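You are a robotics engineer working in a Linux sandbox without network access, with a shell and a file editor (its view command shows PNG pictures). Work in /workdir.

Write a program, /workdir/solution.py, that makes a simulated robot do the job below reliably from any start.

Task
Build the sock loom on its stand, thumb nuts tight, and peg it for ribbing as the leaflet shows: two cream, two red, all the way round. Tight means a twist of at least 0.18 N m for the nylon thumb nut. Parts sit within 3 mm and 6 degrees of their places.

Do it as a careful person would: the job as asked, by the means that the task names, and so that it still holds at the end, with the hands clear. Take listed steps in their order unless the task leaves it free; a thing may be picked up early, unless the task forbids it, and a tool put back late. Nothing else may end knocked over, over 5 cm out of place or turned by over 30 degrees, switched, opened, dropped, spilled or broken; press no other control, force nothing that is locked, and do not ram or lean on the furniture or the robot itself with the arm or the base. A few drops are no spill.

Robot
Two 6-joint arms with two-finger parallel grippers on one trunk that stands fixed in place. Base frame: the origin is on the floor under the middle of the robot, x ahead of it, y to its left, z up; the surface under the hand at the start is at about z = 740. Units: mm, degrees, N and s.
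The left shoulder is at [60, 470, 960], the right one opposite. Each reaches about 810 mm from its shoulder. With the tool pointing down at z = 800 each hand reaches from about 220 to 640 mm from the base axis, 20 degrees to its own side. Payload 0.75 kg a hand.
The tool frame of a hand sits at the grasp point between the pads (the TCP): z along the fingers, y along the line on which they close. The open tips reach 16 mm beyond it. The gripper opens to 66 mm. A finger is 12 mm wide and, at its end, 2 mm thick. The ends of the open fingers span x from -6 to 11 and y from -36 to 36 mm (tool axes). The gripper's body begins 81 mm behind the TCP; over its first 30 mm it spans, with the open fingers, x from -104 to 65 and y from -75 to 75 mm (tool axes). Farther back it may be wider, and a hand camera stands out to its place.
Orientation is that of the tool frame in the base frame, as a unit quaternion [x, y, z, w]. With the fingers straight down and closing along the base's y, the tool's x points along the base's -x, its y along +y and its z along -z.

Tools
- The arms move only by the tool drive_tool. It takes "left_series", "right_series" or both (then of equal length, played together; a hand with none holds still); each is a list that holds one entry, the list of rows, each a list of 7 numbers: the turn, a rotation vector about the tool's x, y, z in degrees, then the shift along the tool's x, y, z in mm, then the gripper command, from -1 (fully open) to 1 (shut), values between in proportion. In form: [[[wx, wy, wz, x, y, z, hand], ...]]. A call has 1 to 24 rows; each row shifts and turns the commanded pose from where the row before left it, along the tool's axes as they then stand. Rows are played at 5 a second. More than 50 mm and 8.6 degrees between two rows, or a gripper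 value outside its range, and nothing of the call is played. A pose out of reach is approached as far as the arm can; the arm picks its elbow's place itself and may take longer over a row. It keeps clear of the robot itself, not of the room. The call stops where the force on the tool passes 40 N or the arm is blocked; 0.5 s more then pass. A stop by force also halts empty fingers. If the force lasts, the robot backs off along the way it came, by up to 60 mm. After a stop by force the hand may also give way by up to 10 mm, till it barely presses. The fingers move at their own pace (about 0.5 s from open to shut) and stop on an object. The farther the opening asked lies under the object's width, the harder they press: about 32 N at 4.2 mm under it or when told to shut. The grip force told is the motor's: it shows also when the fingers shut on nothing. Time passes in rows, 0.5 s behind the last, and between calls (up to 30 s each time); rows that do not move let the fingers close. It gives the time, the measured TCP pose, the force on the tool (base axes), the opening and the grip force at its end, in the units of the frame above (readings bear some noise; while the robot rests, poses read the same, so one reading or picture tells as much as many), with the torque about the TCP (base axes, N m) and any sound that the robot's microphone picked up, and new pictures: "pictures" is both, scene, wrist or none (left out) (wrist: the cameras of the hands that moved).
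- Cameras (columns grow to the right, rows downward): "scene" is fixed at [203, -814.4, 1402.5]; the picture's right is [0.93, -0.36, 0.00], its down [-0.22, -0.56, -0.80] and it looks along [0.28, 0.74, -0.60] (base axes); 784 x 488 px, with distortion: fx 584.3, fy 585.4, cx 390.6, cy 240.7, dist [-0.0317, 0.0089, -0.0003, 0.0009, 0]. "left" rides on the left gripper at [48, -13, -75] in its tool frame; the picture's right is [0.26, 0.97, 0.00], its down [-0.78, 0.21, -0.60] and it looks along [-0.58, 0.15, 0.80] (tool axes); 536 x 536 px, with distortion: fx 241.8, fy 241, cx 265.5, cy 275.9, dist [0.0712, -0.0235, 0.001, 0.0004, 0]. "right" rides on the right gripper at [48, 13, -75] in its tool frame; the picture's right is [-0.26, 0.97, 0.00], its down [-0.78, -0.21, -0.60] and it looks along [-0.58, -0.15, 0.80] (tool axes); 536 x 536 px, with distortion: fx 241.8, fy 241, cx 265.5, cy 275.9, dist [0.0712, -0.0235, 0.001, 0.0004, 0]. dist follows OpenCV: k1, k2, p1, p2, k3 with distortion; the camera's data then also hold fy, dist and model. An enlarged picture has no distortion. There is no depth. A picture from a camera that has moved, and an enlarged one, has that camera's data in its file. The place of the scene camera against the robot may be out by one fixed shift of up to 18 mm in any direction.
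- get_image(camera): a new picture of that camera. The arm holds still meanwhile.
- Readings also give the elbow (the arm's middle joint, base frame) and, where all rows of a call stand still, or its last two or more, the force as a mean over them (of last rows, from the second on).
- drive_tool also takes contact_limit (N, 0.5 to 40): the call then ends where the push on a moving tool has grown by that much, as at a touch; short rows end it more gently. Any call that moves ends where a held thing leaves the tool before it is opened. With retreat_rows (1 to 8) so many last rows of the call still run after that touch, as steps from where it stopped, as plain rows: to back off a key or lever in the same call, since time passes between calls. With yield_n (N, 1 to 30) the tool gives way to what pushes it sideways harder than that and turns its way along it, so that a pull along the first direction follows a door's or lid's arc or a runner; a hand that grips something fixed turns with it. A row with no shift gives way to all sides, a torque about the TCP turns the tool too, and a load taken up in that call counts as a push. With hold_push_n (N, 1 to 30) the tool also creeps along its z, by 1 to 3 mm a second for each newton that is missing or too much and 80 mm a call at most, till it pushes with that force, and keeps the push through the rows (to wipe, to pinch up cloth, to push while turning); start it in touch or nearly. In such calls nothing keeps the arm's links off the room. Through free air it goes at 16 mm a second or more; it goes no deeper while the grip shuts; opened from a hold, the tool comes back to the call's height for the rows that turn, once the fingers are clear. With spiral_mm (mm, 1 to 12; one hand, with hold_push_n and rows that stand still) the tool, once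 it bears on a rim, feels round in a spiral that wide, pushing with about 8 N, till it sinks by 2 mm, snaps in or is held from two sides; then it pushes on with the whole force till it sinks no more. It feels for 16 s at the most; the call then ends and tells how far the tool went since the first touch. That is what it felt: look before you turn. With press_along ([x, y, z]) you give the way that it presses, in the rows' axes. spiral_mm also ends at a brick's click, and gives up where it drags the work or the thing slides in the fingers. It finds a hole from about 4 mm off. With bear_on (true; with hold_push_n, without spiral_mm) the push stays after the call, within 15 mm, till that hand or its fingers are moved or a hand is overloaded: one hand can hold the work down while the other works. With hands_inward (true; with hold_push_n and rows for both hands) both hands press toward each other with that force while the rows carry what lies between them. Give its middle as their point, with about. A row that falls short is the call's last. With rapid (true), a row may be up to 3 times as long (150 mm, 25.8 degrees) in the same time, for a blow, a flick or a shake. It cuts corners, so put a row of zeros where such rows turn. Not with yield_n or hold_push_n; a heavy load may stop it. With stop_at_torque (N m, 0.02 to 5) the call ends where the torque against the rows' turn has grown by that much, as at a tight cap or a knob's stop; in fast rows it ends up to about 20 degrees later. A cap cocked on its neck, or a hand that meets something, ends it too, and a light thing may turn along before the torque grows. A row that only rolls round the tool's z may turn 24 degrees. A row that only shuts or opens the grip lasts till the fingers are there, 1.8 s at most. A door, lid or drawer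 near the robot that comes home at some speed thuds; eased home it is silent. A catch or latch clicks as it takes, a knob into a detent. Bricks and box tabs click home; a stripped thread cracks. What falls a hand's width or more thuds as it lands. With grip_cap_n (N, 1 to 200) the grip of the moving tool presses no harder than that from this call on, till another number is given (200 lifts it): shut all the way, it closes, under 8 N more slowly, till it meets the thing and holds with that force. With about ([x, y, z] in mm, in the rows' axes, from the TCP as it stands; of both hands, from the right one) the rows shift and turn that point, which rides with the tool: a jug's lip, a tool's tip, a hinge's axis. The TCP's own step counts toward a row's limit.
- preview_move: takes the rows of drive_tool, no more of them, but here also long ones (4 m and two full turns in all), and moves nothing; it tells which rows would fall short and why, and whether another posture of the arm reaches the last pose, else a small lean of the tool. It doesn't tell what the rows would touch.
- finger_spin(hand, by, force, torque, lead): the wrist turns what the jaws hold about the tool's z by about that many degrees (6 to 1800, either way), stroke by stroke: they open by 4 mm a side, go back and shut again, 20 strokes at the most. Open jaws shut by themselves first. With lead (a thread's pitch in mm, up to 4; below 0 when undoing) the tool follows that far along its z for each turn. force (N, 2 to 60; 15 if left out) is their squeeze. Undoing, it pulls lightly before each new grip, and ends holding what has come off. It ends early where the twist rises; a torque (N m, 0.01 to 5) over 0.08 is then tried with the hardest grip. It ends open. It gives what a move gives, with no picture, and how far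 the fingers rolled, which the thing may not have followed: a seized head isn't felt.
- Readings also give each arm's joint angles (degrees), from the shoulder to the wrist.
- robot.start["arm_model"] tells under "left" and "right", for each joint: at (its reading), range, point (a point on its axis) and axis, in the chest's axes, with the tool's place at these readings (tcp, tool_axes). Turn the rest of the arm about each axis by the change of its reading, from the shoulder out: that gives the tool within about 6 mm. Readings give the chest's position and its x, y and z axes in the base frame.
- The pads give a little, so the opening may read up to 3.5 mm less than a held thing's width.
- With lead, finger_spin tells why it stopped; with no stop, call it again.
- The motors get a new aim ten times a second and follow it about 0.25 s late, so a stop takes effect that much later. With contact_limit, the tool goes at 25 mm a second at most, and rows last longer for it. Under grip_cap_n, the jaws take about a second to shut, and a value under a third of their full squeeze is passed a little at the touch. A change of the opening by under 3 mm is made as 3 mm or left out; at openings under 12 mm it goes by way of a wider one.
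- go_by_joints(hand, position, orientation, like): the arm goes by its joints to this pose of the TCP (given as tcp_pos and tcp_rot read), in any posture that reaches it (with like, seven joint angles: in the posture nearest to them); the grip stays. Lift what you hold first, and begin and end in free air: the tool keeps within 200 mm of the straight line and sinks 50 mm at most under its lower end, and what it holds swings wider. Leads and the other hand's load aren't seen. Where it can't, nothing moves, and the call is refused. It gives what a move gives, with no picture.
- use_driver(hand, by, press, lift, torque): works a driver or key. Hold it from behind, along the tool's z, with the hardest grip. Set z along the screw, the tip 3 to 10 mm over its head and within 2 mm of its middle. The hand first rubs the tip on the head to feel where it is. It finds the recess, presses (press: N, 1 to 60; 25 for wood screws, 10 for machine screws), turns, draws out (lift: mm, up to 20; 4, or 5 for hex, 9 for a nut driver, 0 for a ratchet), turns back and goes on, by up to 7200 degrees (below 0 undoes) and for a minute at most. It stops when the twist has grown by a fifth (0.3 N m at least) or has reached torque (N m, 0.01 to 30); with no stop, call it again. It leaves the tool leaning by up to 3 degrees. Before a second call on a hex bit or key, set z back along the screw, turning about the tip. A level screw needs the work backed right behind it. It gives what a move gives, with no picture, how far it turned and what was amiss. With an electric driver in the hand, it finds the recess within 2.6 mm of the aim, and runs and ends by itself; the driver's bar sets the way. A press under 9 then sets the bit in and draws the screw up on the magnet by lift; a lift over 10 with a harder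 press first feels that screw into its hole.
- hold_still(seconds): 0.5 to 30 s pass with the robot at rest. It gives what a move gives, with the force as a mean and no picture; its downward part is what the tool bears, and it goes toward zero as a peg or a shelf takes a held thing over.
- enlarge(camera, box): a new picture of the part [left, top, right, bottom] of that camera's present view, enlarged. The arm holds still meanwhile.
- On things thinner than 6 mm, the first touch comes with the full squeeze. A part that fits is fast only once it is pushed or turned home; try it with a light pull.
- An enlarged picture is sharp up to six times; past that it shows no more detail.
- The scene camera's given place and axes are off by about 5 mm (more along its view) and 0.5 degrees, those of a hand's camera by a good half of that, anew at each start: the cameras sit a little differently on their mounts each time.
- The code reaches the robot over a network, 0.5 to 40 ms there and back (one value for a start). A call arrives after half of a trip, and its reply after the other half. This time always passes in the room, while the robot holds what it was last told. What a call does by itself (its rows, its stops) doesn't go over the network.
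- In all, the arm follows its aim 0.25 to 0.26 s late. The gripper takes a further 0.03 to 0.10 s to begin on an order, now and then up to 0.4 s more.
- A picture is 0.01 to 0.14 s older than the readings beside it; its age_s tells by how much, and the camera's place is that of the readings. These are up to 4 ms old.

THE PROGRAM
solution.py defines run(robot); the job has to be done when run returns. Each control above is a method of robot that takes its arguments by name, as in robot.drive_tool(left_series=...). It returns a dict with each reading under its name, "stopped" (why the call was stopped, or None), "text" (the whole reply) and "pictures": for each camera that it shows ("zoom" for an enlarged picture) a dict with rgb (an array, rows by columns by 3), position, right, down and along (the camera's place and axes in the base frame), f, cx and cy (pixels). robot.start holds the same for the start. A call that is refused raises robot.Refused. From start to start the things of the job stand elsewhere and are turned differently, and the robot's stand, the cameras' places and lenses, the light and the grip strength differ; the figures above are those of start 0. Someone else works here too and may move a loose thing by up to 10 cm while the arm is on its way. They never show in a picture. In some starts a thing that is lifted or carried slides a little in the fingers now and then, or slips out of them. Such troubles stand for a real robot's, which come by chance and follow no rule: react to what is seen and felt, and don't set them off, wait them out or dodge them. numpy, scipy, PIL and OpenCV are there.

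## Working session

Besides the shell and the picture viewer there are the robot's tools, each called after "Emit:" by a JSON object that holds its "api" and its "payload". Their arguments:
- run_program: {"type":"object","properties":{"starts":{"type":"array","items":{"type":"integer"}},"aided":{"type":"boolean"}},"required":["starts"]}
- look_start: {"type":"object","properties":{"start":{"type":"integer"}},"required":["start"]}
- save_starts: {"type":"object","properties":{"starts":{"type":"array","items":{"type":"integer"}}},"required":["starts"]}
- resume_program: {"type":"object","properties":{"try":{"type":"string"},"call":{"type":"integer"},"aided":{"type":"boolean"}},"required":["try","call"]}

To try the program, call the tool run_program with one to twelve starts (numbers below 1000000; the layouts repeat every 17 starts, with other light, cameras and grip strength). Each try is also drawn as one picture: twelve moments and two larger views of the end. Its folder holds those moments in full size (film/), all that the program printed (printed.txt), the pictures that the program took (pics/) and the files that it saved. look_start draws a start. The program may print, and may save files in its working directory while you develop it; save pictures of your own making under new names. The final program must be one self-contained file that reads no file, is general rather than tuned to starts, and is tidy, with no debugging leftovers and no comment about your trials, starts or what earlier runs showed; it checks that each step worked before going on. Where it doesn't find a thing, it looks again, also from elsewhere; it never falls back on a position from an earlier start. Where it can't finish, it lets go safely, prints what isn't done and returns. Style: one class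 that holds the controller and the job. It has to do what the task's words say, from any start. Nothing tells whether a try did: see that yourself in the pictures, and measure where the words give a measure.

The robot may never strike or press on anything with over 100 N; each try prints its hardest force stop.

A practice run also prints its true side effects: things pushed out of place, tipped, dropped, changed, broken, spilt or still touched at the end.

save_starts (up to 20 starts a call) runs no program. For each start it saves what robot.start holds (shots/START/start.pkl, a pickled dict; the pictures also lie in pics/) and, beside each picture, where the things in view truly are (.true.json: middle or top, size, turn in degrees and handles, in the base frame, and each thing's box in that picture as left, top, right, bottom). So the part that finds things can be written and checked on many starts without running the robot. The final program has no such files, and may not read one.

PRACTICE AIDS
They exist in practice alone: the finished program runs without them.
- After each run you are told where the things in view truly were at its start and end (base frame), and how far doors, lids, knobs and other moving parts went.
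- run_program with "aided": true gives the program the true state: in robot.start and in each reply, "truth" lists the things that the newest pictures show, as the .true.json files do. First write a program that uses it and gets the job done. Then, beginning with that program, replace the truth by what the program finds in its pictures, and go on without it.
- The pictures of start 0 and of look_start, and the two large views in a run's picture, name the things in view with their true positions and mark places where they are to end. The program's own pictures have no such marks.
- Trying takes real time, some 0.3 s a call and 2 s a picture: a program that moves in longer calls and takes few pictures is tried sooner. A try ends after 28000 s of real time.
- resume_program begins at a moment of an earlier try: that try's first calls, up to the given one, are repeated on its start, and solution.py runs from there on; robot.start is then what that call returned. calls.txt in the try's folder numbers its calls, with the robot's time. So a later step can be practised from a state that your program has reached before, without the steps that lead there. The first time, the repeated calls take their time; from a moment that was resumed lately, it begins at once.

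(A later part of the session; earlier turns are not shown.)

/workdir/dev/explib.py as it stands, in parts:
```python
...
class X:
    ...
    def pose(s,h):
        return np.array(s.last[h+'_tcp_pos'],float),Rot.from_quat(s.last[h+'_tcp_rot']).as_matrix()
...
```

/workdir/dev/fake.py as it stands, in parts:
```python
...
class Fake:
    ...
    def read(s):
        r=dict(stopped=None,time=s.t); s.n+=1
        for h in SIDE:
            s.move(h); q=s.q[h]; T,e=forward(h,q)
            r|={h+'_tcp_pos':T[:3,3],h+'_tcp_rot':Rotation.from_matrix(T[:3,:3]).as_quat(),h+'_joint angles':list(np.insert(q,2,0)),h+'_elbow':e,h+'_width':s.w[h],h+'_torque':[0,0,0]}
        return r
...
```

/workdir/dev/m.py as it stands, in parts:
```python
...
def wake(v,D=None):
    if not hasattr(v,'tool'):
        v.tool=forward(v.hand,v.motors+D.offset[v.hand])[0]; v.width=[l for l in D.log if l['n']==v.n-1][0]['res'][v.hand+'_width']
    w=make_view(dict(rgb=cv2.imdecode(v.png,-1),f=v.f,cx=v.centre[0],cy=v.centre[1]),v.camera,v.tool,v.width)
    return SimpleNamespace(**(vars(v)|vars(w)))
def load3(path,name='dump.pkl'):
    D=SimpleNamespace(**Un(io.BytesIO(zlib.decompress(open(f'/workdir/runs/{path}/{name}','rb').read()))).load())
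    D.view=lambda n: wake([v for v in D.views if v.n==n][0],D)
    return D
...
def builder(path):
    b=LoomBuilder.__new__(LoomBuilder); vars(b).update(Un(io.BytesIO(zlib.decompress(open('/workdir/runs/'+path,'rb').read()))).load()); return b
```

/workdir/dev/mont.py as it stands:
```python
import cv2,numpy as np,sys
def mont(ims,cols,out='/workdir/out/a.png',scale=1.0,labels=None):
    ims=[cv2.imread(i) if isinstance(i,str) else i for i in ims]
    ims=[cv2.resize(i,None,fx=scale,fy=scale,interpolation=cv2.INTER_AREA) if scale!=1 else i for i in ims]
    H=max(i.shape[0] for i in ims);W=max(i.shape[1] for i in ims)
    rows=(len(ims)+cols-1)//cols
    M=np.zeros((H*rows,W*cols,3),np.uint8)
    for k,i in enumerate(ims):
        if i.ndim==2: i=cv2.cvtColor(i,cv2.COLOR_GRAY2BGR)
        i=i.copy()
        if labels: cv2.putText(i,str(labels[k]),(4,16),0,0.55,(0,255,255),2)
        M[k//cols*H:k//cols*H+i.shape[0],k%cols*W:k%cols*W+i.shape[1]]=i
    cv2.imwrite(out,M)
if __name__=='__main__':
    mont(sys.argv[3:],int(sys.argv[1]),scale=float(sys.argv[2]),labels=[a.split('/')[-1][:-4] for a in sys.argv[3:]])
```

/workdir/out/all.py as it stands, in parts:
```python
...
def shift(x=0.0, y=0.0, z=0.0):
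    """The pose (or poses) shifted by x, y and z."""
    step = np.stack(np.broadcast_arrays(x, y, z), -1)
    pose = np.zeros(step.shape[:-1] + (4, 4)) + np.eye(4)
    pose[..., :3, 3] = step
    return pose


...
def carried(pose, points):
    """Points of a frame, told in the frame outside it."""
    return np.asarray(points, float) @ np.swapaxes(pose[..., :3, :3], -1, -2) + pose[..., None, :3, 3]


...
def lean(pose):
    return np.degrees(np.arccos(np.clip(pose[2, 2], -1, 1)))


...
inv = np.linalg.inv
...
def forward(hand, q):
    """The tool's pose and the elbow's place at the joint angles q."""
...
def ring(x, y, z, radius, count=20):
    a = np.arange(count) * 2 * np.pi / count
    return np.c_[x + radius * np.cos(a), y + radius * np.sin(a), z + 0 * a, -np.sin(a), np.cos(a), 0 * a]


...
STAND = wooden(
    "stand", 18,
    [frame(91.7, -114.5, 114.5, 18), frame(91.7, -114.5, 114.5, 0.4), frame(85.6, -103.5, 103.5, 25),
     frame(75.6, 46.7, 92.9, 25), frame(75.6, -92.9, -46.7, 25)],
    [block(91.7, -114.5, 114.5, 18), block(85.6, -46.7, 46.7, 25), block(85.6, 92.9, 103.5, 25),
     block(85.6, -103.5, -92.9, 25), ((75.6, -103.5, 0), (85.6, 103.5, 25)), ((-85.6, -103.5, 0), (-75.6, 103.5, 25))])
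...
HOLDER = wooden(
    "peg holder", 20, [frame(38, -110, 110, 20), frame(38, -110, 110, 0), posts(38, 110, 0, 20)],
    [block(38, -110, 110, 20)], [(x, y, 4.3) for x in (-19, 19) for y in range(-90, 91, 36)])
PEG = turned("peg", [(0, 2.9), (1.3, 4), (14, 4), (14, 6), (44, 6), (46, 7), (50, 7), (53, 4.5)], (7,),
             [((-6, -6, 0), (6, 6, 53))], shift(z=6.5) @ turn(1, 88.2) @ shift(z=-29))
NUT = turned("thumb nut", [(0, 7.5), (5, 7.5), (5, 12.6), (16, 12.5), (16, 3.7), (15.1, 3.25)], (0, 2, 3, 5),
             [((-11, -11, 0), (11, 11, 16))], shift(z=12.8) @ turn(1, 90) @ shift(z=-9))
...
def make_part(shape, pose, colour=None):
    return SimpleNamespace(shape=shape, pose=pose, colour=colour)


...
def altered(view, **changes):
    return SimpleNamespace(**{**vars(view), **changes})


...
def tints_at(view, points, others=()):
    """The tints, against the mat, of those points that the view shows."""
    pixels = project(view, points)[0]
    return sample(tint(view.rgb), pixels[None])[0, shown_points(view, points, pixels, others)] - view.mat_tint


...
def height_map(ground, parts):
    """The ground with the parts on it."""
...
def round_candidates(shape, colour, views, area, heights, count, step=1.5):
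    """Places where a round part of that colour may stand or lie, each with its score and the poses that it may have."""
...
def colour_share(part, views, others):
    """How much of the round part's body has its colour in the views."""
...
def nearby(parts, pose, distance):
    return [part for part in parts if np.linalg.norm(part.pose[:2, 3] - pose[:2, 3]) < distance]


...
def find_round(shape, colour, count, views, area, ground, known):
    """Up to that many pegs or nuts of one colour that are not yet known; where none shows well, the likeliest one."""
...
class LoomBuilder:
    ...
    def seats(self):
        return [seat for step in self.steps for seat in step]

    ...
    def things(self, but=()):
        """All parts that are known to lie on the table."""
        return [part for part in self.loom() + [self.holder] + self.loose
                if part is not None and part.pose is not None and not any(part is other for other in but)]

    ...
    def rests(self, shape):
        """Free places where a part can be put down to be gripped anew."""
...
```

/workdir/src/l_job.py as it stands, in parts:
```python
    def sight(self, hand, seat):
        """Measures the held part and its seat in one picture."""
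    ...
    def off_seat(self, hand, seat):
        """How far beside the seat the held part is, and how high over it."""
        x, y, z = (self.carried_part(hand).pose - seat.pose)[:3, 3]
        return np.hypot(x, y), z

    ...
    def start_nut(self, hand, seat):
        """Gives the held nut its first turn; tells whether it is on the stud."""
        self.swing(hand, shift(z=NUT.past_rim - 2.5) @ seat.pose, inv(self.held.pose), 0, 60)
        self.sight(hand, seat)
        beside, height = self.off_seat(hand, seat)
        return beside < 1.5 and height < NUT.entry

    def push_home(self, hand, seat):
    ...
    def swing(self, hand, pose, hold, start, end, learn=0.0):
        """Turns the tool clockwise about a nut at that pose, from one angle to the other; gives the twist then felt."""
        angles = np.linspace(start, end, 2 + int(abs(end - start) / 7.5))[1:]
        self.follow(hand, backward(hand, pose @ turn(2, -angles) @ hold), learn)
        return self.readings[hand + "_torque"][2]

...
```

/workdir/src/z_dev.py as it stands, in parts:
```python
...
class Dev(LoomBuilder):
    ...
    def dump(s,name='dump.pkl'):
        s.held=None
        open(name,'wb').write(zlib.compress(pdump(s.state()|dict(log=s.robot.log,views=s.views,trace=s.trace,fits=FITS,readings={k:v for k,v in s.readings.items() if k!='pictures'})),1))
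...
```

View /workdir/out/a.png

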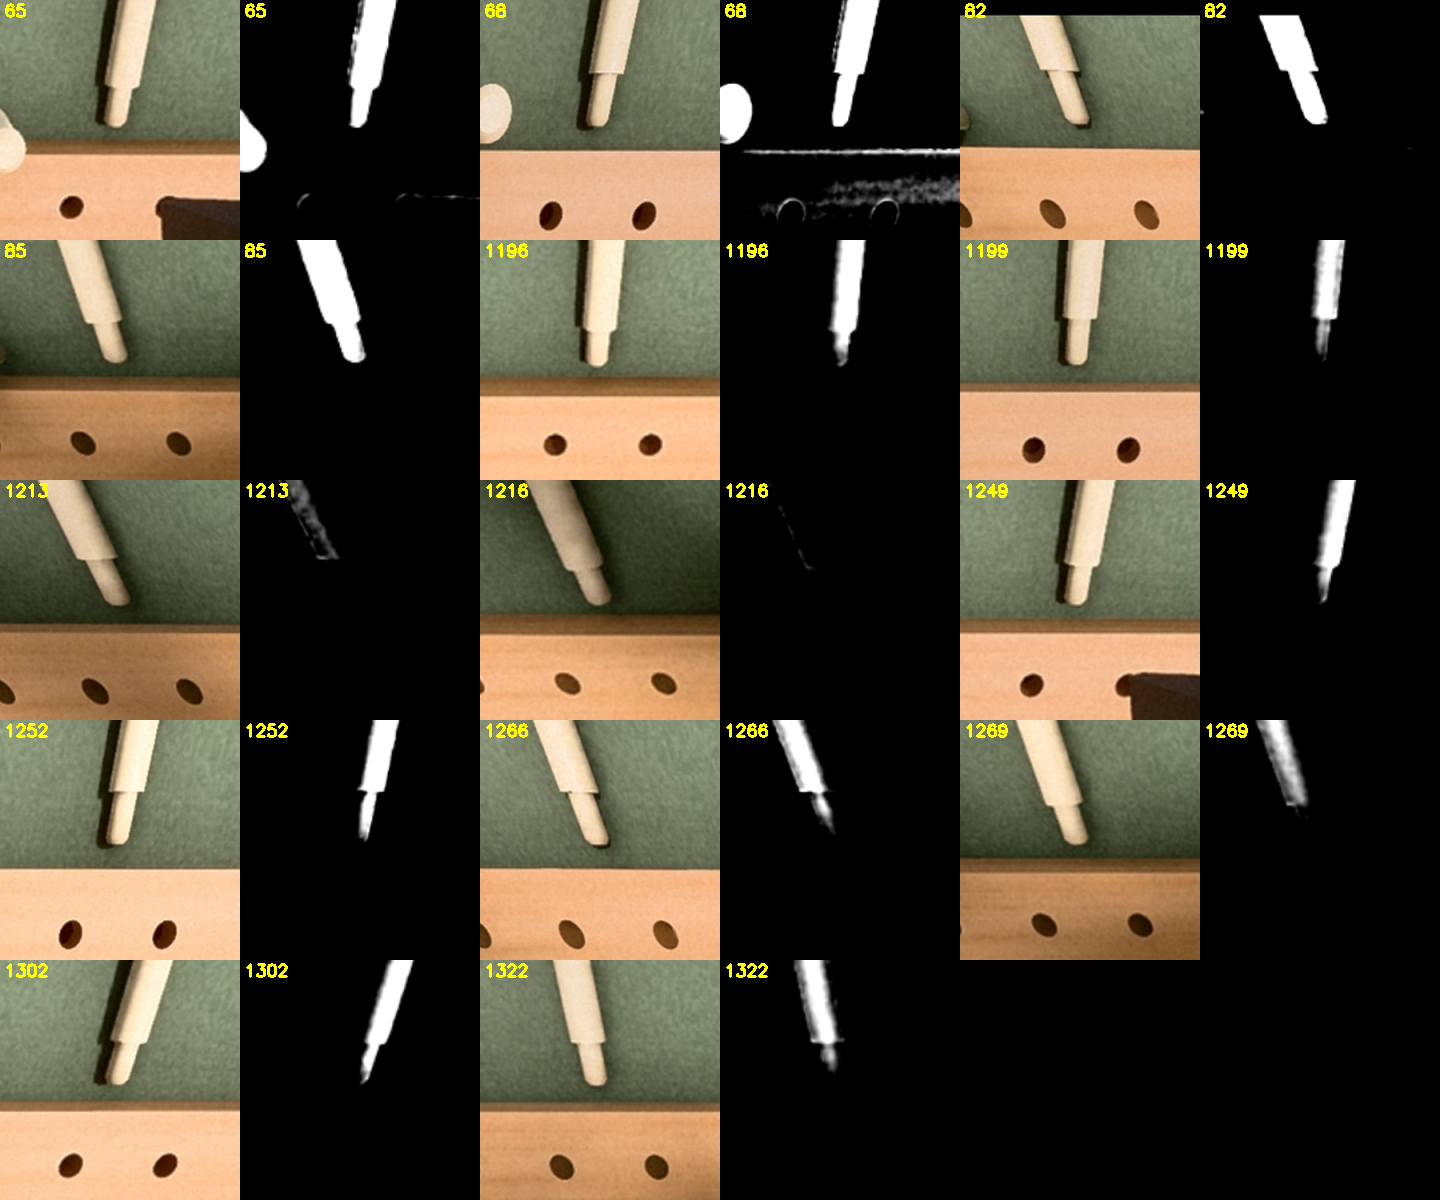

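```bash
cd /workdir; cat > dev/n2.py <<'E'
exec(open('/workdir/dev/m.py').read())
import os
def stats(run):
    D=load3(run); b=builder(run+'/'+sorted([f for f in os.listdir('runs/'+run) if f.startswith('ck')],key=lambda f:int(f[2:-4]))[0])
    n0=b.ncall
    V=[v for v in D.views if v.n<=n0][-32:]
    out={}
    for v in V:
        w=wake(v,D); w.camera=forward(v.hand,v.motors+b.offset[v.hand])[0]@b.mount[v.hand]
        for p in b.loose+([b.holder] if b.holder else [])+[b.stand]:
            oth=b.things(but=[p])
            if p.shape is PEG: pts=carried(p.pose,[(0,0,z) for z in range(20,50,3)]); k='peg'+p.colour[0]+('L' if lean(p.pose)>45 else '')
            elif p.shape is NUT: pts=carried(p.pose,ring(0,0,13,8,12)[:,:3]); k='nut'
            elif p.shape is HOLDER: pts=carried(p.pose,[(0,y,20) for y in range(-100,101,20)]); k='hold'
            elif p.shape is STAND: pts=carried(p.pose,[(x,y,25) for y in (-30,0,30) for x in (-50,0,50)]); k='stand'
            else: pts=carried(p.pose,[(8,y,p.shape.level) for y in (-68,-56,-20,0,20,56,68)]); k=p.shape.name[:4]
            out.setdefault(k,[]).extend(tints_at(w,pts,oth)@[1,-1])
    print(run,f'{b.wood_warmth:.2f}',' '.join(f'{k} '+'/'.join(f'{100*x:.0f}' for x in np.percentile(a,[15,50,85])) for k,a in sorted(out.items()) if len(a) and not k.startswith('pegr')),flush=True)
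for r in sys.argv[1:]:
    try: stats(r)
    except Exception as e: print(r,e)
E
nproc; ls runs | grep "02[568]_" | xargs -P 4 -n 4 python3 dev/n2.py | sort
```

```text
2
025_start53 0.35 cros 23/27/30 hold 49/55/74 nut -6/-1/1 pegp 5/10/14 rail 35/36/44 stand 46/58/76
025_start54 0.38 cros 24/31/37 hold 54/59/82 nut 1/6/9 pegp 22/30/42 rail 41/44/59 stand 49/60/88
025_start58 0.33 cros 8/12/17 hold 47/54/87 nut -14/1/4 pegp 12/16/25 rail 32/36/48 stand 42/48/72
025_start61 0.35 cros 26/28/31 hold 48/57/97 nut 1/5/9 pegp 16/20/39 rail 35/38/49 stand 43/51/75
025_start63 0.33 cros 19/25/32 hold 48/54/80 nut -10/1/5 pegp 11/17/25 rail 33/36/46 stand 44/55/94
025_start64 0.37 cros 25/29/32 hold 49/65/102 nut -3/-0/7 pegp 16/23/41 rail 36/39/58 stand 47/57/88
026_start51 0.36 cros 32/34/36 hold 47/58/75 nut 4/5/8 pegp 14/19/31 rail 34/40/51 stand 46/59/82
026_start52 0.35 cros 25/28/31 hold 49/56/90 nut -0/3/6 pegp 17/23/44 rail 36/40/51 stand 45/52/74
026_start55 0.36 cros 31/34/38 hold 49/56/90 nut -1/1/6 pegp 13/17/29 pegpL 14/16/17 rail 36/40/60 stand 47/56/89
026_start56 0.36 cros 28/32/36 hold 49/57/82 nut -1/0/5 pegp 15/19/37 pegpL 18/19/19 rail 35/39/51 stand 43/52/82
026_start57 0.26 cros 15/18/27 hold 41/50/73 nut -6/-0/4 pegp 10/16/35 rail 24/35/47 stand 41/48/74
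026_start59 0.31 cros 21/24/26 hold 45/53/75 nut -4/-1/0 pegp 7/12/19 pegpL 13/16/16 rail 30/34/40 stand 44/48/65
026_start60 0.33 cros 23/28/35 hold 46/53/81 nut -4/-2/-1 pegp 5/9/16 rail 31/35/45 stand 43/49/75
026_start62 0.32 cros 21/25/29 hold 45/53/77 nut -2/3/6 pegp 12/20/37 pegpL 14/15/16 rail 31/34/43 stand 44/52/93
026_start65 0.22 cros 14/19/37 hold 38/49/76 nut -8/-2/0 pegp 2/12/24 rail 16/28/48 stand 43/52/74
026_start66 0.36 cros 25/28/30 hold 48/55/78 nut -1/2/4 pegp 14/16/24 rail 35/39/44 stand 44/52/90
026_start67 0.34 cros 26/31/38 hold 48/55/88 nut -5/-1/1 pegp 13/16/34 rail 32/35/43 stand 44/51/79
026_start71 0.35 cros 30/32/34 hold 49/57/85 nut -1/-0/1 pegp 10/12/19 rail 35/37/43 stand 46/53/75
028_start68 0.32 cros 26/29/32 hold 39/55/92 nut -2/1/4 pegp 4/22/47 rail 27/36/56 stand 45/55/88
028_start69 0.34 cros 23/26/30 hold 48/56/88 nut -0/3/6 pegp 16/25/46 rail 34/39/57 stand 45/50/69
028_start70 0.35 cros 23/27/29 hold 49/55/78 nut -5/-1/0 pegp 8/11/18 rail 35/37/48 stand 47/55/87
028_start72 0.36 cros 29/32/39 hold 48/54/75 nut 3/5/8 pegp 17/21/32 pegpL 17/18/19 rail 36/41/51 stand 44/50/79
028_start73 0.37 cros 27/31/36 hold 48/56/83 nut -4/0/5 pegp 15/21/36 pegpL 19/19/20 rail 36/40/52 stand 45/53/85
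028_start74 [Errno 2] No such file or directory: '/workdir/runs/028_start74/dump.pkl'
028_start75 0.36 cros 23/28/33 hold 49/58/89 nut -2/4/8 pegp 16/22/34 rail 36/38/51 stand 43/53/81
028_start76 0.34 cros 27/29/32 hold 48/58/87 nut 3/5/11 pegp 14/20/32 pegpL 12/14/17 rail 34/38/44 stand 46/52/76
028_start77 0.38 cros 29/34/41 hold 50/58/98 nut -1/1/3 pegp 16/20/29 rail 37/40/56 stand 45/54/99
028_start78 0.31 cros 17/20/24 hold 45/54/85 nut -8/-3/0 pegp 5/10/26 rail 30/35/43 stand 43/54/109
028_start79 0.19 cros 4/10/16 hold 36/46/64 nut -15/-1/3 pegp 5/11/22 rail 16/24/38 stand 40/47/61
028_start80 0.23 cros 11/16/23 hold 40/50/64 nut -10/-7/-3 pegp -9/-3/5 rail 22/26/35 stand 41/49/76
```

```bash
cd /workdir; cat > dev/n3.py <<'E'
exec(open('/workdir/dev/m.py').read())
import os,re
cv2.setNumThreads(1)
def pp(p): return f'({p.pose[0,3]:.0f},{p.pose[1,3]:.0f},{p.pose[2,3]:.0f})'+(f'L{lean(p.pose):.0f}' if lean(p.pose)>5 else '')
def survey(D,run,n):
    b=builder(f'{run}/ck{n}.pkl')
    V=[v for v in D.views if n-50<v.n<=n and v.rgb_shape==0] if 0 else None
    vs=[v for v in D.views if v.n<=n][::-1]; V=[]
    f0=vs[0].f
    for v in vs:
        if abs(v.f-f0)>0.03*f0 or len(V)>=32: break
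        V.append(v)
    W=[]
    for v in V[::-1]:
        w=wake(v,D); w.camera=forward(v.hand,v.motors+b.offset[v.hand])[0]@b.mount[v.hand]; w.wood_warmth=b.wood_warmth; W.append(w)
    return b,W
def redo(b,W,warm,shapes=(PEG,NUT)):
    W=[altered(w,likeness={},wood_warmth=warm) for w in W]
    b.loose=[p for p in b.loose if p.colour!='pale']; out=[]
    for shape in shapes:
        count=sum(s.shape is shape and s.colour=='pale' and not s.filled for s in b.seats())
        f=find_round(shape,'pale',count,W,b.area,b.ground,b.things()); b.loose+=f; out.append((count,f))
    return out
if __name__=='__main__':
  warm=float(sys.argv[1])
  for run in sys.argv[2:]:
    if not os.path.exists(f'runs/{run}/dump.pkl'): continue
    D=load3(run)
    for l in open(f'runs/{run}/log.txt'):
        if l.startswith('STOCK'):
            n=int(l.split()[1][2:])
            if not os.path.exists(f'runs/{run}/ck{n}.pkl'): continue
            b,W=survey(D,run,n); old=[p for p in b.loose if p.colour=='pale']
            if all(s.filled for s in b.seats() if s.colour=='pale'): continue
            t=time.time(); out=redo(b,W,warm); new=[p for c,f in out for p in f]
            print(run,n,len(W),f'w{b.wood_warmth:.2f}','need',[c for c,f in out],'old',[sum(p.shape is s for p in old) for s in (PEG,NUT)],'new',[len(f) for c,f in out],
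                  'lost',*[pp(p) for p in old if not nearby(new,p.pose,4)],'won',*[pp(p) for p in new if not nearby(old,p.pose,4)],f'{time.time()-t:.0f}s',flush=True)
E
export OMP_NUM_THREADS=1 OPENBLAS_NUM_THREADS=1
(python3 dev/n3.py 0.35 028_start79 028_start72 > out/n3a.txt 2>&1 &) ; python3 dev/n3.py 0.35 028_start80 026_start65 026_start57 028_start78 026_start59; sleep 20; cat out/n3a.txt
```

```text
028_start80 86 32 w0.23 need [6, 4] old [6, 4] new [6, 4] lost won 12s
026_start65 86 32 w0.22 need [6, 4] old [6, 4] new [6, 4] lost won 12s
026_start65 170 32 w0.22 need [6, 4] old [6, 4] new [6, 4] lost won 10s
026_start65 233 32 w0.22 need [6, 4] old [6, 4] new [6, 4] lost won 13s
026_start57 86 32 w0.26 need [6, 4] old [6, 4] new [6, 4] lost won 13s
026_start57 219 32 w0.26 need [6, 4] old [6, 4] new [6, 4] lost won 11s
028_start78 86 32 w0.31 need [6, 4] old [6, 4] new [6, 4] lost won 14s
026_start59 86 32 w0.31 need [6, 4] old [6, 4] new [6, 4] lost won 11s
028_start79 86 32 w0.19 need [6, 4] old [4, 4] new [6, 4] lost won (366,-342,754)L88 (458,-308,748) 20s
028_start79 469 32 w0.19 need [6, 3] old [5, 3] new [6, 3] lost won (366,-341,754)L88 16s
028_start79 1217 32 w0.19 need [1, 0] old [0, 0] new [1, 0] lost won (366,-341,754)L88 6s
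028_start79 1270 32 w0.19 need [1, 0] old [0, 0] new [1, 0] lost won (366,-342,754)L88 6s
028_start79 1323 32 w0.19 need [1, 0] old [1, 0] new [1, 0] lost (651,-160,739) won (366,-342,754)L88 6s
028_start79 1381 32 w0.19 need [1, 0] old [0, 0] new [1, 0] lost won (366,-341,754)L88 5s
028_start79 1434 32 w0.19 need [1, 0] old [0, 0] new [1, 0] lost won (366,-341,754)L88 5s
028_start72 88 32 w0.36 need [6, 4] old [6, 4] new [6, 4] lost won 13s
028_start72 281 32 w0.36 need [6, 4] old [5, 4] new [5, 4] lost won 24s
028_start72 1265 32 w0.36 need [1, 0] old [1, 0] new [1, 0] lost won 6s
```

```bash
cd /workdir; export OMP_NUM_THREADS=1 OPENBLAS_NUM_THREADS=1
(python3 dev/n3.py 0.38 $(ls runs | grep "02[568]_") > out/n3b.txt 2>&1 &)
cat > dev/n4.py <<'E'
import sys; sys.argv=sys.argv[:1]; __name__='x'
exec(open('/workdir/dev/n3.py').read())
run='028_start72'; D=load3(run); b,W=survey(D,run,281)
_ex=examine
def examine(part,rests,views,others):
    p,s=_ex(part,rests,views,others); print('  ',pp(altered(part,pose=rests[0])),len(rests),len(views),'->',pp(p),round(s,2),round(colour_share(p,views,others),2)); return p,s
redo(b,W,0.36,(PEG,))
b.loose=[p for p in b.loose if p.colour!='pale']
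H=height_map(b.ground,[p for p in b.things() if p.shape.profile is None])
for s,poses in sorted(round_candidates(PEG,'pale',W,b.area,H,6),key=lambda c:-c[0]): print(round(s,2),pp(make_part(PEG,poses[0])))
E
python3 dev/n4.py
```

```text
   (372,-359,749) 1 2 -> (374,-361,749) 0.82 0.98
   (613,-231,740) 2 5 -> (616,-231,749) 0.82 0.91
   (607,-122,749) 1 7 -> (608,-123,749) 0.74 0.88
   (474,-183,749) 1 5 -> (474,-184,749) 0.82 0.72
   (475,-258,749) 1 5 -> (477,-260,749) 0.77 0.71
   (619,-123,740) 2 8 -> (612,-123,740) 0.41 0.0
   (598,-123,749) 1 8 -> (600,-123,749) 0.45 0.78
   (324,475,749) 1 2 -> (326,474,749) 0.33 0.73
   (312,475,749) 1 2 -> (312,477,749) 0.31 0.79
   (688,-66,740) 4 5 -> (686,-66,781) 0.34 0.0
   (688,-56,740) 5 5 -> (693,-56,790) 0.39 0.06
   (397,442,749) 1 4 -> (397,444,749) 0.32 0.75
   (396,-41,749) 5 2 -> (394,-43,749) 0.4 0.82
   (546,556,740) 1 6 -> (543,558,740) 0.38 0.67
   (594,-120,745)L88 4 8 -> (645,-122,745)L88 0.39 0.01
   (696,-42,769)L88 4 5 -> (696,14,769)L88 0.35 0.92
   (703,-106,778)L88 4 6 -> (693,-42,778)L88 0.37 0.82
   (679,24,740) 4 4 -> (678,28,781) 0.36 0.22
   (685,-57,740) 3 4 -> (685,-55,772) 0.35 0.29
   (369,-341,749) 1 2 -> (372,-345,749) 0.42 0.37
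   (684,-17,740) 4 6 -> (681,-13,772) 0.41 0.32
0.86 (372,-359,749)
0.78 (373,-356,749)
0.76 (613,-231,740)
0.76 (607,-122,749)
0.73 (474,-183,749)
0.73 (475,-258,749)
0.67 (613,-230,740)
0.65 (606,-122,749)
0.57 (474,-255,749)
0.55 (340,-69,749)
0.55 (619,-123,740)
0.54 (340,-65,749)
0.54 (598,-123,749)
0.52 (471,-182,749)
0.5 (324,475,749)
0.49 (691,38,778)L88
0.48 (312,475,749)
0.48 (688,-66,740)
0.48 (358,-89,749)
0.47 (478,-188,749)
0.46 (360,-86,749)
0.46 (688,-56,740)
0.45 (367,-93,749)
0.45 (690,51,787)L88
0.45 (397,442,749)
0.45 (592,408,749)
0.45 (685,22,778)L88
0.45 (546,556,740)
0.45 (352,-81,749)
0.44 (688,-17,778)L88
0.44 (366,-95,749)
0.44 (688,9,787)L88
0.43 (377,-99,754)L88
0.42 (594,-120,745)L88
0.41 (696,-42,769)L88
0.41 (648,595,740)
0.39 (703,-106,778)L88
0.36 (679,24,740)
0.35 (685,-57,740)
0.35 (369,-341,749)
0.34 (684,-17,740)
```

```bash
cd /workdir; grep -n "TROUBLE\|STOP" runs/028_start75/log.txt | head -5 | cut -c1-300; awk '/^MOVE.*thum/{c++} c>=1' runs/028_start75/log.txt | grep -n "" | sed -n 1,1p >/dev/null; L=$(grep -n "TROUBLE" runs/028_start75/log.txt | head -1 | cut -d: -f1); sed -n "$((L-36)),$((L+8))p" runs/028_start75/log.txt | cut -c1-200
```

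```text
200:TROUBLE the loom is not where it was < measure_loom < sight < lower_into < put < work < work < build
202:TROUBLE stopped in row 13 (left hand): the force on the tool passed its limit at 40 N (the readings are from after the stop); the commanded pose is now the measured one < play < play < follow < slide < slide < back_off < build
203:STOP 385 ion: [-0.1, -0.2, 960.0] | chest axes: [[1.0, 0.0, 0.0002], [0.0, 1.0, 0.0001], [-0.0002, -0.0001, 1.0]] | stops so far: 1, the hardest at 40 N | stopped in row 13 (left hand): the force on the tool passed its limit at 40 N (the readings are from after the stop); the commanded pose is n
208:TROUBLE the loom is not to be seen < find_loom < take_stock < take_stock < build < run < <module> < _run_code
269:TROUBLE a nut is not on its stud < watch_nut < tighten < tighten < work < work < build < run
    fit thumb nut v324 0.67/53 [-0.1  0.1 -0.2 -0.7 -0.2  0. ]
  342 stroke z=1.5 12 11 11 11 14 18 15 18 13 14 13 15 14
    fit thumb nut v343 1.00/76 [-0.3 -0.  -0.5  0.2  0.1  0. ]
    fit thumb nut v343 0.73/57 [-0.1  0.2 -0.1 -0.9 -0.3  0. ]
    fit loom v362 0.75/421 [ 0.4  1.2  0.2 -0.3 -0.   0.1]
    fit thumb nut v362 0.95/71 [-0.1  0.4  2.2 -0.5  0.1  0. ]
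  CONFIRM True
  LAST left 17 16 17 12 12 15 19 39 42 55
MOVE n=362 t=560 thum(416,464,747) -> seat [466.  -3. 796.] left 10.1 tilt 15 15 grip [ 1.  0. 21.]
  anchor 363 left [-0.   1.3  0.4  0.  -0.  -0. ] None
    fit thumb nut v365 0.92/70 [-0.6  0.   3.8  0.  -0.1 -0. ]
    fit thumb nut v365 0.53/43 [ 0.2  0.1 -0.3 -0.2  0.7  0. ]
  366 slide z=811.0 F [1. 1. 4.] w 34.6 [ 0.7  0.4 -0.9  0.2  0.1  0.1]
  367 slide z=793.9 F [ 0. -0.  4.] w 34.6 [-0.4  0.1 -0.   0.   0.2  0.2]
  368 slide z=770.9 F [ 1. -1.  4.] w 34.6 [-0.5 -0.9 -0.9 -0.2  0.1 -0. ]
  370 slide z=833.6 F [ 1. -1. -6.] w 25.0 [-0.7  0.2  3.2  0.1 -0.4 -0.3]
    fit held thumb nut v372 0.96/80 [-0.5  0.4 -0.1  0.   0.3 -0. ]
    held 1 [-0.5  0.3 -0.1  0.   0.2 -0. ]
    fit loom v372 0.79/355 [ 0.1  0.3  0.2 -0.  -0.6 -0. ]
    aimed 2
  373 slide z=834.3 F [ 1. -0.  3.] w 23.9 [ 0.8  0.4 -0.4  0.3  0.3  0.1]
    fit held thumb nut v374 0.96/76 [ 0.1  0.   0.3 -0.2 -0.   0. ]
    held 2 [-0.   0.1  0.2 -0.2 -0.   0. ]
    fit loom v374 0.84/275 [-0.2 -0.7  0.1 -0.1 -0.1 -0. ]
  375 slide z=827.0 F [ 13. -16.  -3.] w 23.9 [-1.5  1.5 -4.1  0.6  0.3  0.1]
  376 slide z=829.1 F [  9. -12.  -3.] w 23.9 [-0.6  0.2 -2.   0.2  0.1 -0. ]
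  377 slide z=831.9 F [ 1. -1. -4.] w 23.9 [-0.4 -0.1  0.7  0.  -0.   0. ]
  378 slide z=823.4 F [ 6. -9.  7.] w 23.3 [-1.6  1.1  2.3 -0.  -0.2 -0.2]
    fit held thumb nut v380 0.97/76 [-1.8  0.   0.7  0.1 -0.  -0. ]
    held 3 [ 0.   0.1  0.  -0.3  0.2  0.1]
    fit loom v380 0.73/254 [ 0.5 -0.5 -1.8 -0.1 -0.7  0.7]
    off [2.  6.3]
  381 slide z=832.5 F [-10.  15.  -1.] w 23.3 [-0.8  2.6 -1.5  0.4  0.2 -0.2]
    fit held thumb nut v382 0.99/77 [-1.8 -0.   0.6  0.3 -0.5 -0.1]
    held 1 [-1.9 -0.1  0.7  0.4 -0.6 -0.1]
    fit loom v382 0.43/141 [ 0.3  1.   0.1  0.3 -0.2 -0.3]
TROUBLE the loom is not where it was < measure_loom < sight < lower_into < put < work < work < build
  383 slide z=884.8 F [ 1. -2. -8.] w 23.5 [-1.6 -0.4 -7.7  0.2  0.7  0.2]
TROUBLE stopped in row 13 (left hand): the force on the tool passed its limit at 40 N (the readings are from after the stop); the commanded pose is now the measured one < play < play < follow < slide 
STOP 385 ion: [-0.1, -0.2, 960.0] | chest axes: [[1.0, 0.0, 0.0002], [0.0, 1.0, 0.0001], [-0.0002, -0.0001, 1.0]] | stops so far: 1, the hardest at 40 N | stopped in row 13 (left hand): the force on t
  388 slide z=865.7 F [-1.  1. -5.] w 33.8 [ 5.4  1.7  7.7  0.4 -1.7  0.3]
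  anchor 389 left [-0.   1.1  0.4  0.1 -0.1 -0.1] None
    fit loom v391+ 0.49/2651 [ 0.5  0.8 -0.4 -0.1 -0.  -0.6]
    fit loom v391+ 0.49/2637 [-0.7  0.3 -0.8 -0.2  0.5  0.7]
TROUBLE the loom is not to be seen < find_loom < take_stock < take_stock < build < run < <module> < _run_code
```

```bash
cd /workdir; sed -n 770,793p runs/028_start70/log.txt | cut -c1-200; echo; sed -n 146,160p runs/028_start72/log.txt | cut -c1-200; echo; sed -n 452,468p runs/028_start76/log.txt | cut -c1-200
```

```text
  1362 slide z=835.2 F [-1. -2.  3.] w 10.8 [ 0.6 -0.1  0.8  0.1 -0.2  0. ]
    off [0.7 5.8]
  1363 slide z=829.0 F [ 1. -0.  5.] w 10.8 [ 1.1  0.7  3.5  0.3 -0.3  0. ]
    off [ 1.6 -0.5]
  1366 slide z=886.5 F [ 0.  1. -5.] w 21.9 [-0.7  0.2 -3.  -0.1  0.2 -0.1]
    fit loom v1368 0.87/188 [-0.4  0.1 -0.4 -0.3 -0.4 -0.1]
    fit peg v1368 0.94/67 [ 0.4  0.1 -0.8 -0.7  0.7  0. ]
  CONFIRM True
MOVE n=1368 t=2196 pegR(505,-131,748) -> seat [482.  74. 782.] right 17.5 tilt 30 30 grip [-1. -1. 51.]
  anchor 1369 right [0.  1.3 0.4 0.  0.2 0.1] None
    fit peg v1371 0.97/108 [-0.4 -0.6  1.5 -0.2 -0.1 -0. ]
  1372 slide z=841.2 F [-0. -0.  3.] w 22.1 [-0.3 -0.2  1.2  0.2  0.3 -0.1]
  1373 slide z=821.7 F [ 1. -1.  4.] w 22.1 [-1.2  0.6 -0.3 -0.3  0.   0.5]
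  1374 slide z=799.9 F [-1.  0.  2.] w 22.1 [-0.9  0.1 -0.1 -0.   0.1 -0. ]
  1376 slide z=857.5 F [ 1.  1. -5.] w 10.8 [ 0.2 -0.4 -1.5  0.2 -0.1 -0.3]
    fit held peg v1378 0.94/72 [-3.3 -0.2 -1.3  0.5 -3.8 -0.3]
    held 1 [-3.4 -0.2 -1.3  0.5 -3.8 -0.3]
    fit loom v1378 0.81/233 [ 1.8  1.1 -0.7  0.1 -0.4 -0.2]
    aimed 2
TROUBLE a pose is out of reach < play < play < follow < slide < slide < lower_into < put
STOP 1378 t_width: 10.8 | right_grip_force: 32.9 | right_joint angles: [53.4, 60.6, 0.0, 27.7, -6.4, 66.6, 17.1] | right_elbow: [232.9, -237.0, 1055.0] | right joints allow a turn about the tool's z o
  1379 slide z=904.0 F [-3. -4. -0.] w 10.8 [-0.9  0.2 -6.1 -0.1  0.5  0.1]
  1381 slide z=799.6 F [1. 0. 3.] w 10.6 [ 0.8  0.3  2.3  0.2 -0.4  0.1]
  1384 slide z=861.0 F [ 1. -0. -5.] w 21.6 [ 0.3 -1.   1.6 -0.  -0.4 -0.1]

    off [1.2 0.6]
  219 slide z=857.1 F [ 1. -1. -5.] w 32.0 [-0.2  0.8 -1.   0.2  0.2 -0.1]
    fit loom v221 0.81/696 [ 0.1  0.2 -0.1  0.   0.4  0.1]
    fit rail v221 0.99/265 [ 0.5 -0.9 -0.   0.2  0.1  0.1]
  CONFIRM True
MOVE n=221 t=359 thum(332,424,749) -> seat [473. 143. 797.] left 8.3 tilt 0 0 grip [ 3. -1. 20.]
  anchor 222 left [ 0.1  1.2  0.5 -0.1 -0.3  0. ] None
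    fit thumb nut v224 0.96/73 [-0.9 -0.1  2.9  0.1 -0.2  0. ]
    fit thumb nut v224 0.55/45 [ 0.3  0.  -0.6  0.   0.8 -0. ]
  225 slide z=811.2 F [1. 1. 3.] w 35.1 [-0.8  0.8 -1.1 -0.   0.5  0.2]
  226 slide z=793.3 F [1. 0. 3.] w 35.1 [-1.   0.1 -1.1 -0.   0.4  0.1]
  227 slide z=772.4 F [1. 0. 4.] w 35.1 [-0.6  0.1  0.1 -0.2 -0.1 -0.1]
TROUBLE the fingers missed the thumb nut < take < work < work < build < run < <module> < _run_code
  231 slide z=833.2 F [-1. -0. -6.] w 10.9 [ 0.2 -0.6  1.1 -0.  -0.4 -0. ]
  anchor 232 left [-0.   1.1  0.5  0.  -0.1 -0. ] None

  1077 slide z=804.8 F [0. 1. 6.] w 10.8 [ 0.7  0.7  3.1  0.2 -0.1  0.1]
    off [ 1.2 -0.9]
  1080 slide z=865.0 F [-0.  1. -5.] w 21.9 [-0.3 -0.3 -0.2 -0.   0.1  0. ]
MOVE n=1080 t=1706 peg(393,-64,755) -> seat [468. 157. 784.] left 9.8 tilt 15 15 grip [ 1. -1. 51.]
  anchor 1081 right [-0.   1.3  0.4  0.   0.   0. ] None
    fit peg v1084 0.80/66 [ 0.1  0.9 -0.4  0.3  0.1  0. ]
    fit peg v1084 0.80/66 [-0.   1.1 -0.4  0.5  0.3 -0. ]
  1085 slide z=839.9 F [  9. -17.  -2.] w 22.3 [-0.6  3.2 -5.6  0.8  0.6  0.4]
  1086 slide z=828.1 F [0. 1. 3.] w 22.3 [-0.7  2.6  0.6  0.4  0.1  0.2]
  1087 slide z=802.9 F [-7. 11.  2.] w 22.3 [-0.6  2.5 -2.7  0.5  0.1  0. ]
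  1088 slide z=809.7 F [-6.  8. -0.] w 22.3 [ 1.6 -2.2  4.2 -0.5 -0.3  0. ]
  1089 slide z=799.9 F [-0.  0. -2.] w 22.3 [-1.5  2.2 -5.6  0.2  0.3  0.1]
TROUBLE the fingers don't get to the peg < take < work < work < build < run < <module> < _run_code
  1091 slide z=866.1 F [-1. -1. -4.] w 22.3 [ 1.1 -2.2  2.4 -0.4 -0.3 -0.1]
  anchor 1092 left [-0.   1.3  0.6 -0.  -0.1 -0. ] None
    fit loom v1094+ 0.71/9810 [-0.5 -0.2 -0.7 -0.1  0.1 -0. ]
    fit cross bar v1094+ 0.99/1089 [ 0.3  0.4 -0.1  0.1 -0.1 -0.2]
```

```bash
cd /workdir; grep -n "off \[2.  4.6\]" runs/02*/log.txt; f=$(grep -l "off \[2.  4.6\]" runs/02*/log.txt | head -1); n=$(grep -n "off \[2.  4.6\]" $f | head -1 | cut -d: -f1); sed -n "$((n-10)),$((n+20))p" $f | cut -c1-160; cat dev/st.py; cat dev/mk.sh; cat out/n3b.txt
```

```text
runs/024_start37/log.txt:339:    off [2.  4.6]
    fit held thumb nut v845 0.82/63 [ 0.2  0.  -0.4 -0.2  0.4  0. ]
    held 2 [-0.   0.  -0.1 -0.1 -0.1  0. ]
    fit loom v845 0.77/303 [ 0.   0.2 -0.4 -0.1  0.1  0.1]
  846 slide z=834.4 F [-2.  3.  3.] w 24.2 [ 0.2 -1.7  2.8 -0.5 -0.3 -0.2]
  847 slide z=828.8 F [-10.  16.  -0.] w 24.2 [-1.5  1.1 -2.8  0.3  0.5 -0. ]
  848 slide z=831.5 F [  6. -12.  -3.] w 24.2 [ 0.2 -1.4 -0.1 -0.5 -0.1 -0.1]
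  849 slide z=823.0 F [ 1. -3.  3.] w 24.2 [ 0.1 -0.3  1.4 -0.2 -0.2 -0.3]
    fit held thumb nut v851 0.75/57 [-0.2  0.1  0.1 -0.1 -0.7  0. ]
    held 3 [ 0.  0. -0. -0. -0.  0.]
    fit loom v851 0.84/310 [ 0.2 -0.4  0.2  0.4 -0.7  0.2]
    off [2.  4.6]
  852 slide z=834.2 F [-9. 18.  0.] w 24.0 [ 0.2  1.5 -0.5  0.4  0.2 -0.2]
  853 slide z=831.2 F [1. 0. 3.] w 24.0 [-0.1 -0.   0.5 -0.  -0.1  0.1]
  854 slide z=822.2 F [ 2. -4.  4.] w 24.0 [ 0.1 -0.3  1.5 -0.1 -0.1 -0. ]
    fit held thumb nut v856 0.72/56 [-3.1  0.4 -2.2  0.1  0.8 -0. ]
    held 1 [-2.4  0.2 -3.   0.2  1.7 -0.1]
    fit loom v856 0.83/296 [ 0.9  0.4  0.8  0.3 -0.9  0.1]
    off [0.8 7.3]
  859 slide z=877.6 F [-2.  3. -4.] w 34.6 [ 0.5  0.1 -2.2  0.3 -0.1 -0. ]
    fit loom v861 0.74/405 [ 0.5  0.   0.9  0.1 -1.  -0.1]
    fit thumb nut v861 0.57/43 [-0.1  0.6  2.6 -0.2 -1.6 -0. ]
  CONFIRM True
TIGHTEN n=861 t=1244 [397. -58. 796.]
  anchor 862 left [ 0.   1.1  0.7  0.1 -0.2 -0.1] None
    fit thumb nut v867 0.66/50 [ 0.6 -0.3  0.8  0.  -0.   0. ]
  885 stroke z=4.0 10 11 2 12 4 9 7 5 10 11 9 11 10
    fit thumb nut v886 0.72/55 [ 0.3 -0.8 -0.7  0.2 -0.1 -0. ]
  904 stroke z=2.5 7 13 10 11 11 9 9 8 12 7 10 12 8
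    fit thumb nut v905 0.70/52 [ 1.5 -0.4  1.2 -0.1 -0.   0. ]
  924 stroke z=3.0 8 9 9 12 8 13 9 12 11 9 12 7 7
    fit thumb nut v925 0.70/54 [-0.1 -0.   0.7  0.1 -0.2  0. ]
import sys,base64
print('STATE=%r'%base64.b85encode(open(sys.argv[1],'rb').read()))
#!/bin/sh
cd /workdir; cat src/[a-y]_*.py src/z_dev.py "$@" > solution.py; python3 -c "import ast;ast.parse(open('/workdir/solution.py').read())"
025_start53 86 32 w0.35 need [6, 4] old [6, 4] new [6, 4] lost won 12s
025_start53 1228 32 w0.35 need [2, 0] old [2, 0] new [2, 0] lost won 6s
025_start53 1315 32 w0.35 need [1, 0] old [1, 0] new [1, 0] lost won 5s
025_start53 1368 32 w0.35 need [1, 0] old [1, 0] new [1, 0] lost won 5s
025_start53 1421 32 w0.35 need [1, 0] old [1, 0] new [1, 0] lost won 7s
025_start53 1474 32 w0.35 need [1, 0] old [1, 0] new [1, 0] lost won 6s
```

```bash
cd /workdir; cp -r src out/src_bak6; python3 - <<'E'
import re
def sub(f,a,b):
    s=open(f).read(); assert s.count(a)==1,(f,a,s.count(a)); open(f,'w').write(s.replace(a,b))
sub('src/l_job.py','''        """Gives the held nut its first turn; tells whether it is on the stud."""
        self.swing(hand, shift(z=NUT.past_rim - 2.5) @ seat.pose, inv(self.held.pose), 0, 60)
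        self.sight(hand, seat)
        beside, height = self.off_seat(hand, seat)
        return beside < 1.5 and height < NUT.entry
''','''        """Gives the held nut its first turn and tells whether it is on the stud; in doubt, turns it off again.

        Meanwhile it is not to be carried back, since the loom might come along.
        """
        pose, hold = shift(z=NUT.past_rim - 2.5) @ seat.pose, inv(self.held.pose)
        origin, self.held.origin = self.held.origin, None
        self.swing(hand, pose, hold, 0, 60)
        self.sight(hand, seat)
        beside, height = self.off_seat(hand, seat)
        if height < NUT.entry and beside < 1.5 + (NUT.entry - height) / 2:
            return True
        self.swing(hand, shift(z=1) @ pose, hold, 60, -15)
        self.held.origin = origin
        return False
''')
E
cat > dev/x7.py <<'E'

_sn=Dev.start_nut; _CNT=[0]
def _start_nut(s,h,seat):
    _CNT[0]+=1
    if _CNT[0]%3:
        o=s.off_seat
        s.off_seat=lambda h,seat:(o(h,seat),(9,9))[1]
        try: return _sn(s,h,seat)
        finally: del s.off_seat
    return _sn(s,h,seat)
Dev.start_nut=_start_nut
def _tighten(s,seat): seat.tight=True
Dev.tighten=_tighten
_work=Dev.work
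def _w(s):
    if all(x.filled for x in s.steps[2]): raise RuntimeError('done')
    return _work(s)
Dev.work=_w
E
python3 dev/st.py runs/028_start75/ck362.pkl > out/state.py; sh dev/mk.sh out/state.py dev/x7.py; grep -n "^36[0-3]\b" runs/028_start75/calls.txt | cut -c1-150
```

```text
360:360 558.7 s drive_tool
361:361 559.8 s drive_tool
362:362 560.0 s enlarge
363:363 562.1 s go_by_joints
```

Emit:
{"api": "resume_program", "payload": {"try": "028_start75", "call": 362}}

```text
start 75: the program ran to its end; ended at 1111 s after 430 calls; force stops 0; side effects: lm nut0 is still touched; picture: runs/029_start75/film.png
truly, at the start (base frame, mm): loom cross bar middle [313.0, 362.0, 768.0], turned -1.0 degrees; loom cross bar middle [481.0, 363.0, 768.0], turned -81.0 degrees; loom rail middle [523.0, -193.0, 759.0], turned 92.0 degrees; loom rail middle [575.0, -205.0, 759.0], turned -90.0 degrees; knit peg middle [524.0, -341.0, 775.0], turned 62.0 degrees; knit peg middle [366.0, -197.0, 775.0], turned 164.0 degrees; purl peg middle [441.0, -326.0, 775.0], turned -122.0 degrees; purl peg middle [423.0, -368.0, 775.0], turned -56.0 degrees; knit peg middle [396.0, -295.0, 781.0], turned -90.0 degrees; knit peg middle [481.0, -336.0, 775.0], turned 18.0 degrees; purl peg middle [612.0, -166.0, 775.0], turned -68.0 degrees; purl peg middle [484.0, -137.0, 775.0], turned 92.0 degrees; knit peg middle [485.0, -372.0, 775.0], turned -145.0 degrees; knit peg middle [473.0, -285.0, 775.0], turned 130.0 degrees; purl peg middle [480.0, -77.0, 775.0], turned -109.0 degrees; purl peg middle [481.0, -240.0, 775.0], turned -25.0 degrees
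truly, at the end (base frame, mm): loom cross bar middle [432.0, 142.0, 786.0], turned 89.0 degrees; loom cross bar middle [429.0, 2.0, 786.0], turned -91.0 degrees; loom rail middle [394.0, 73.0, 787.0], turned -91.0 degrees; loom rail middle [466.0, 71.0, 787.0], turned -91.0 degrees; knit peg middle [524.0, -341.0, 775.0], turned 62.0 degrees; knit peg middle [366.0, -197.0, 775.0], turned 164.0 degrees; purl peg middle [441.0, -326.0, 775.0], turned -122.0 degrees; purl peg middle [423.0, -368.0, 775.0], turned -56.0 degrees; knit peg middle [396.0, -295.0, 781.0], turned -90.0 degrees; knit peg middle [481.0, -336.0, 775.0], turned 18.0 degrees; purl peg middle [612.0, -166.0, 775.0], turned -68.0 degrees; purl peg middle [484.0, -137.0, 775.0], turned 92.0 degrees; knit peg middle [485.0, -372.0, 775.0], turned -145.0 degrees; knit peg middle [473.0, -285.0, 775.0], turned 130.0 degrees; purl peg middle [480.0, -77.0, 775.0], turned -109.0 degrees; purl peg middle [481.0, -240.0, 775.0], turned -25.0 degrees
Trouble: stopped in row 5 (left hand): the held thing left the tool; the commanded pose is now the measured one
Trouble: no thumb nut is to be seen
Trouble: no thumb nut is to be seen
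Trouble: no thumb nut is to be seen
Trouble: no thumb nut is to be seen
CRASH
```

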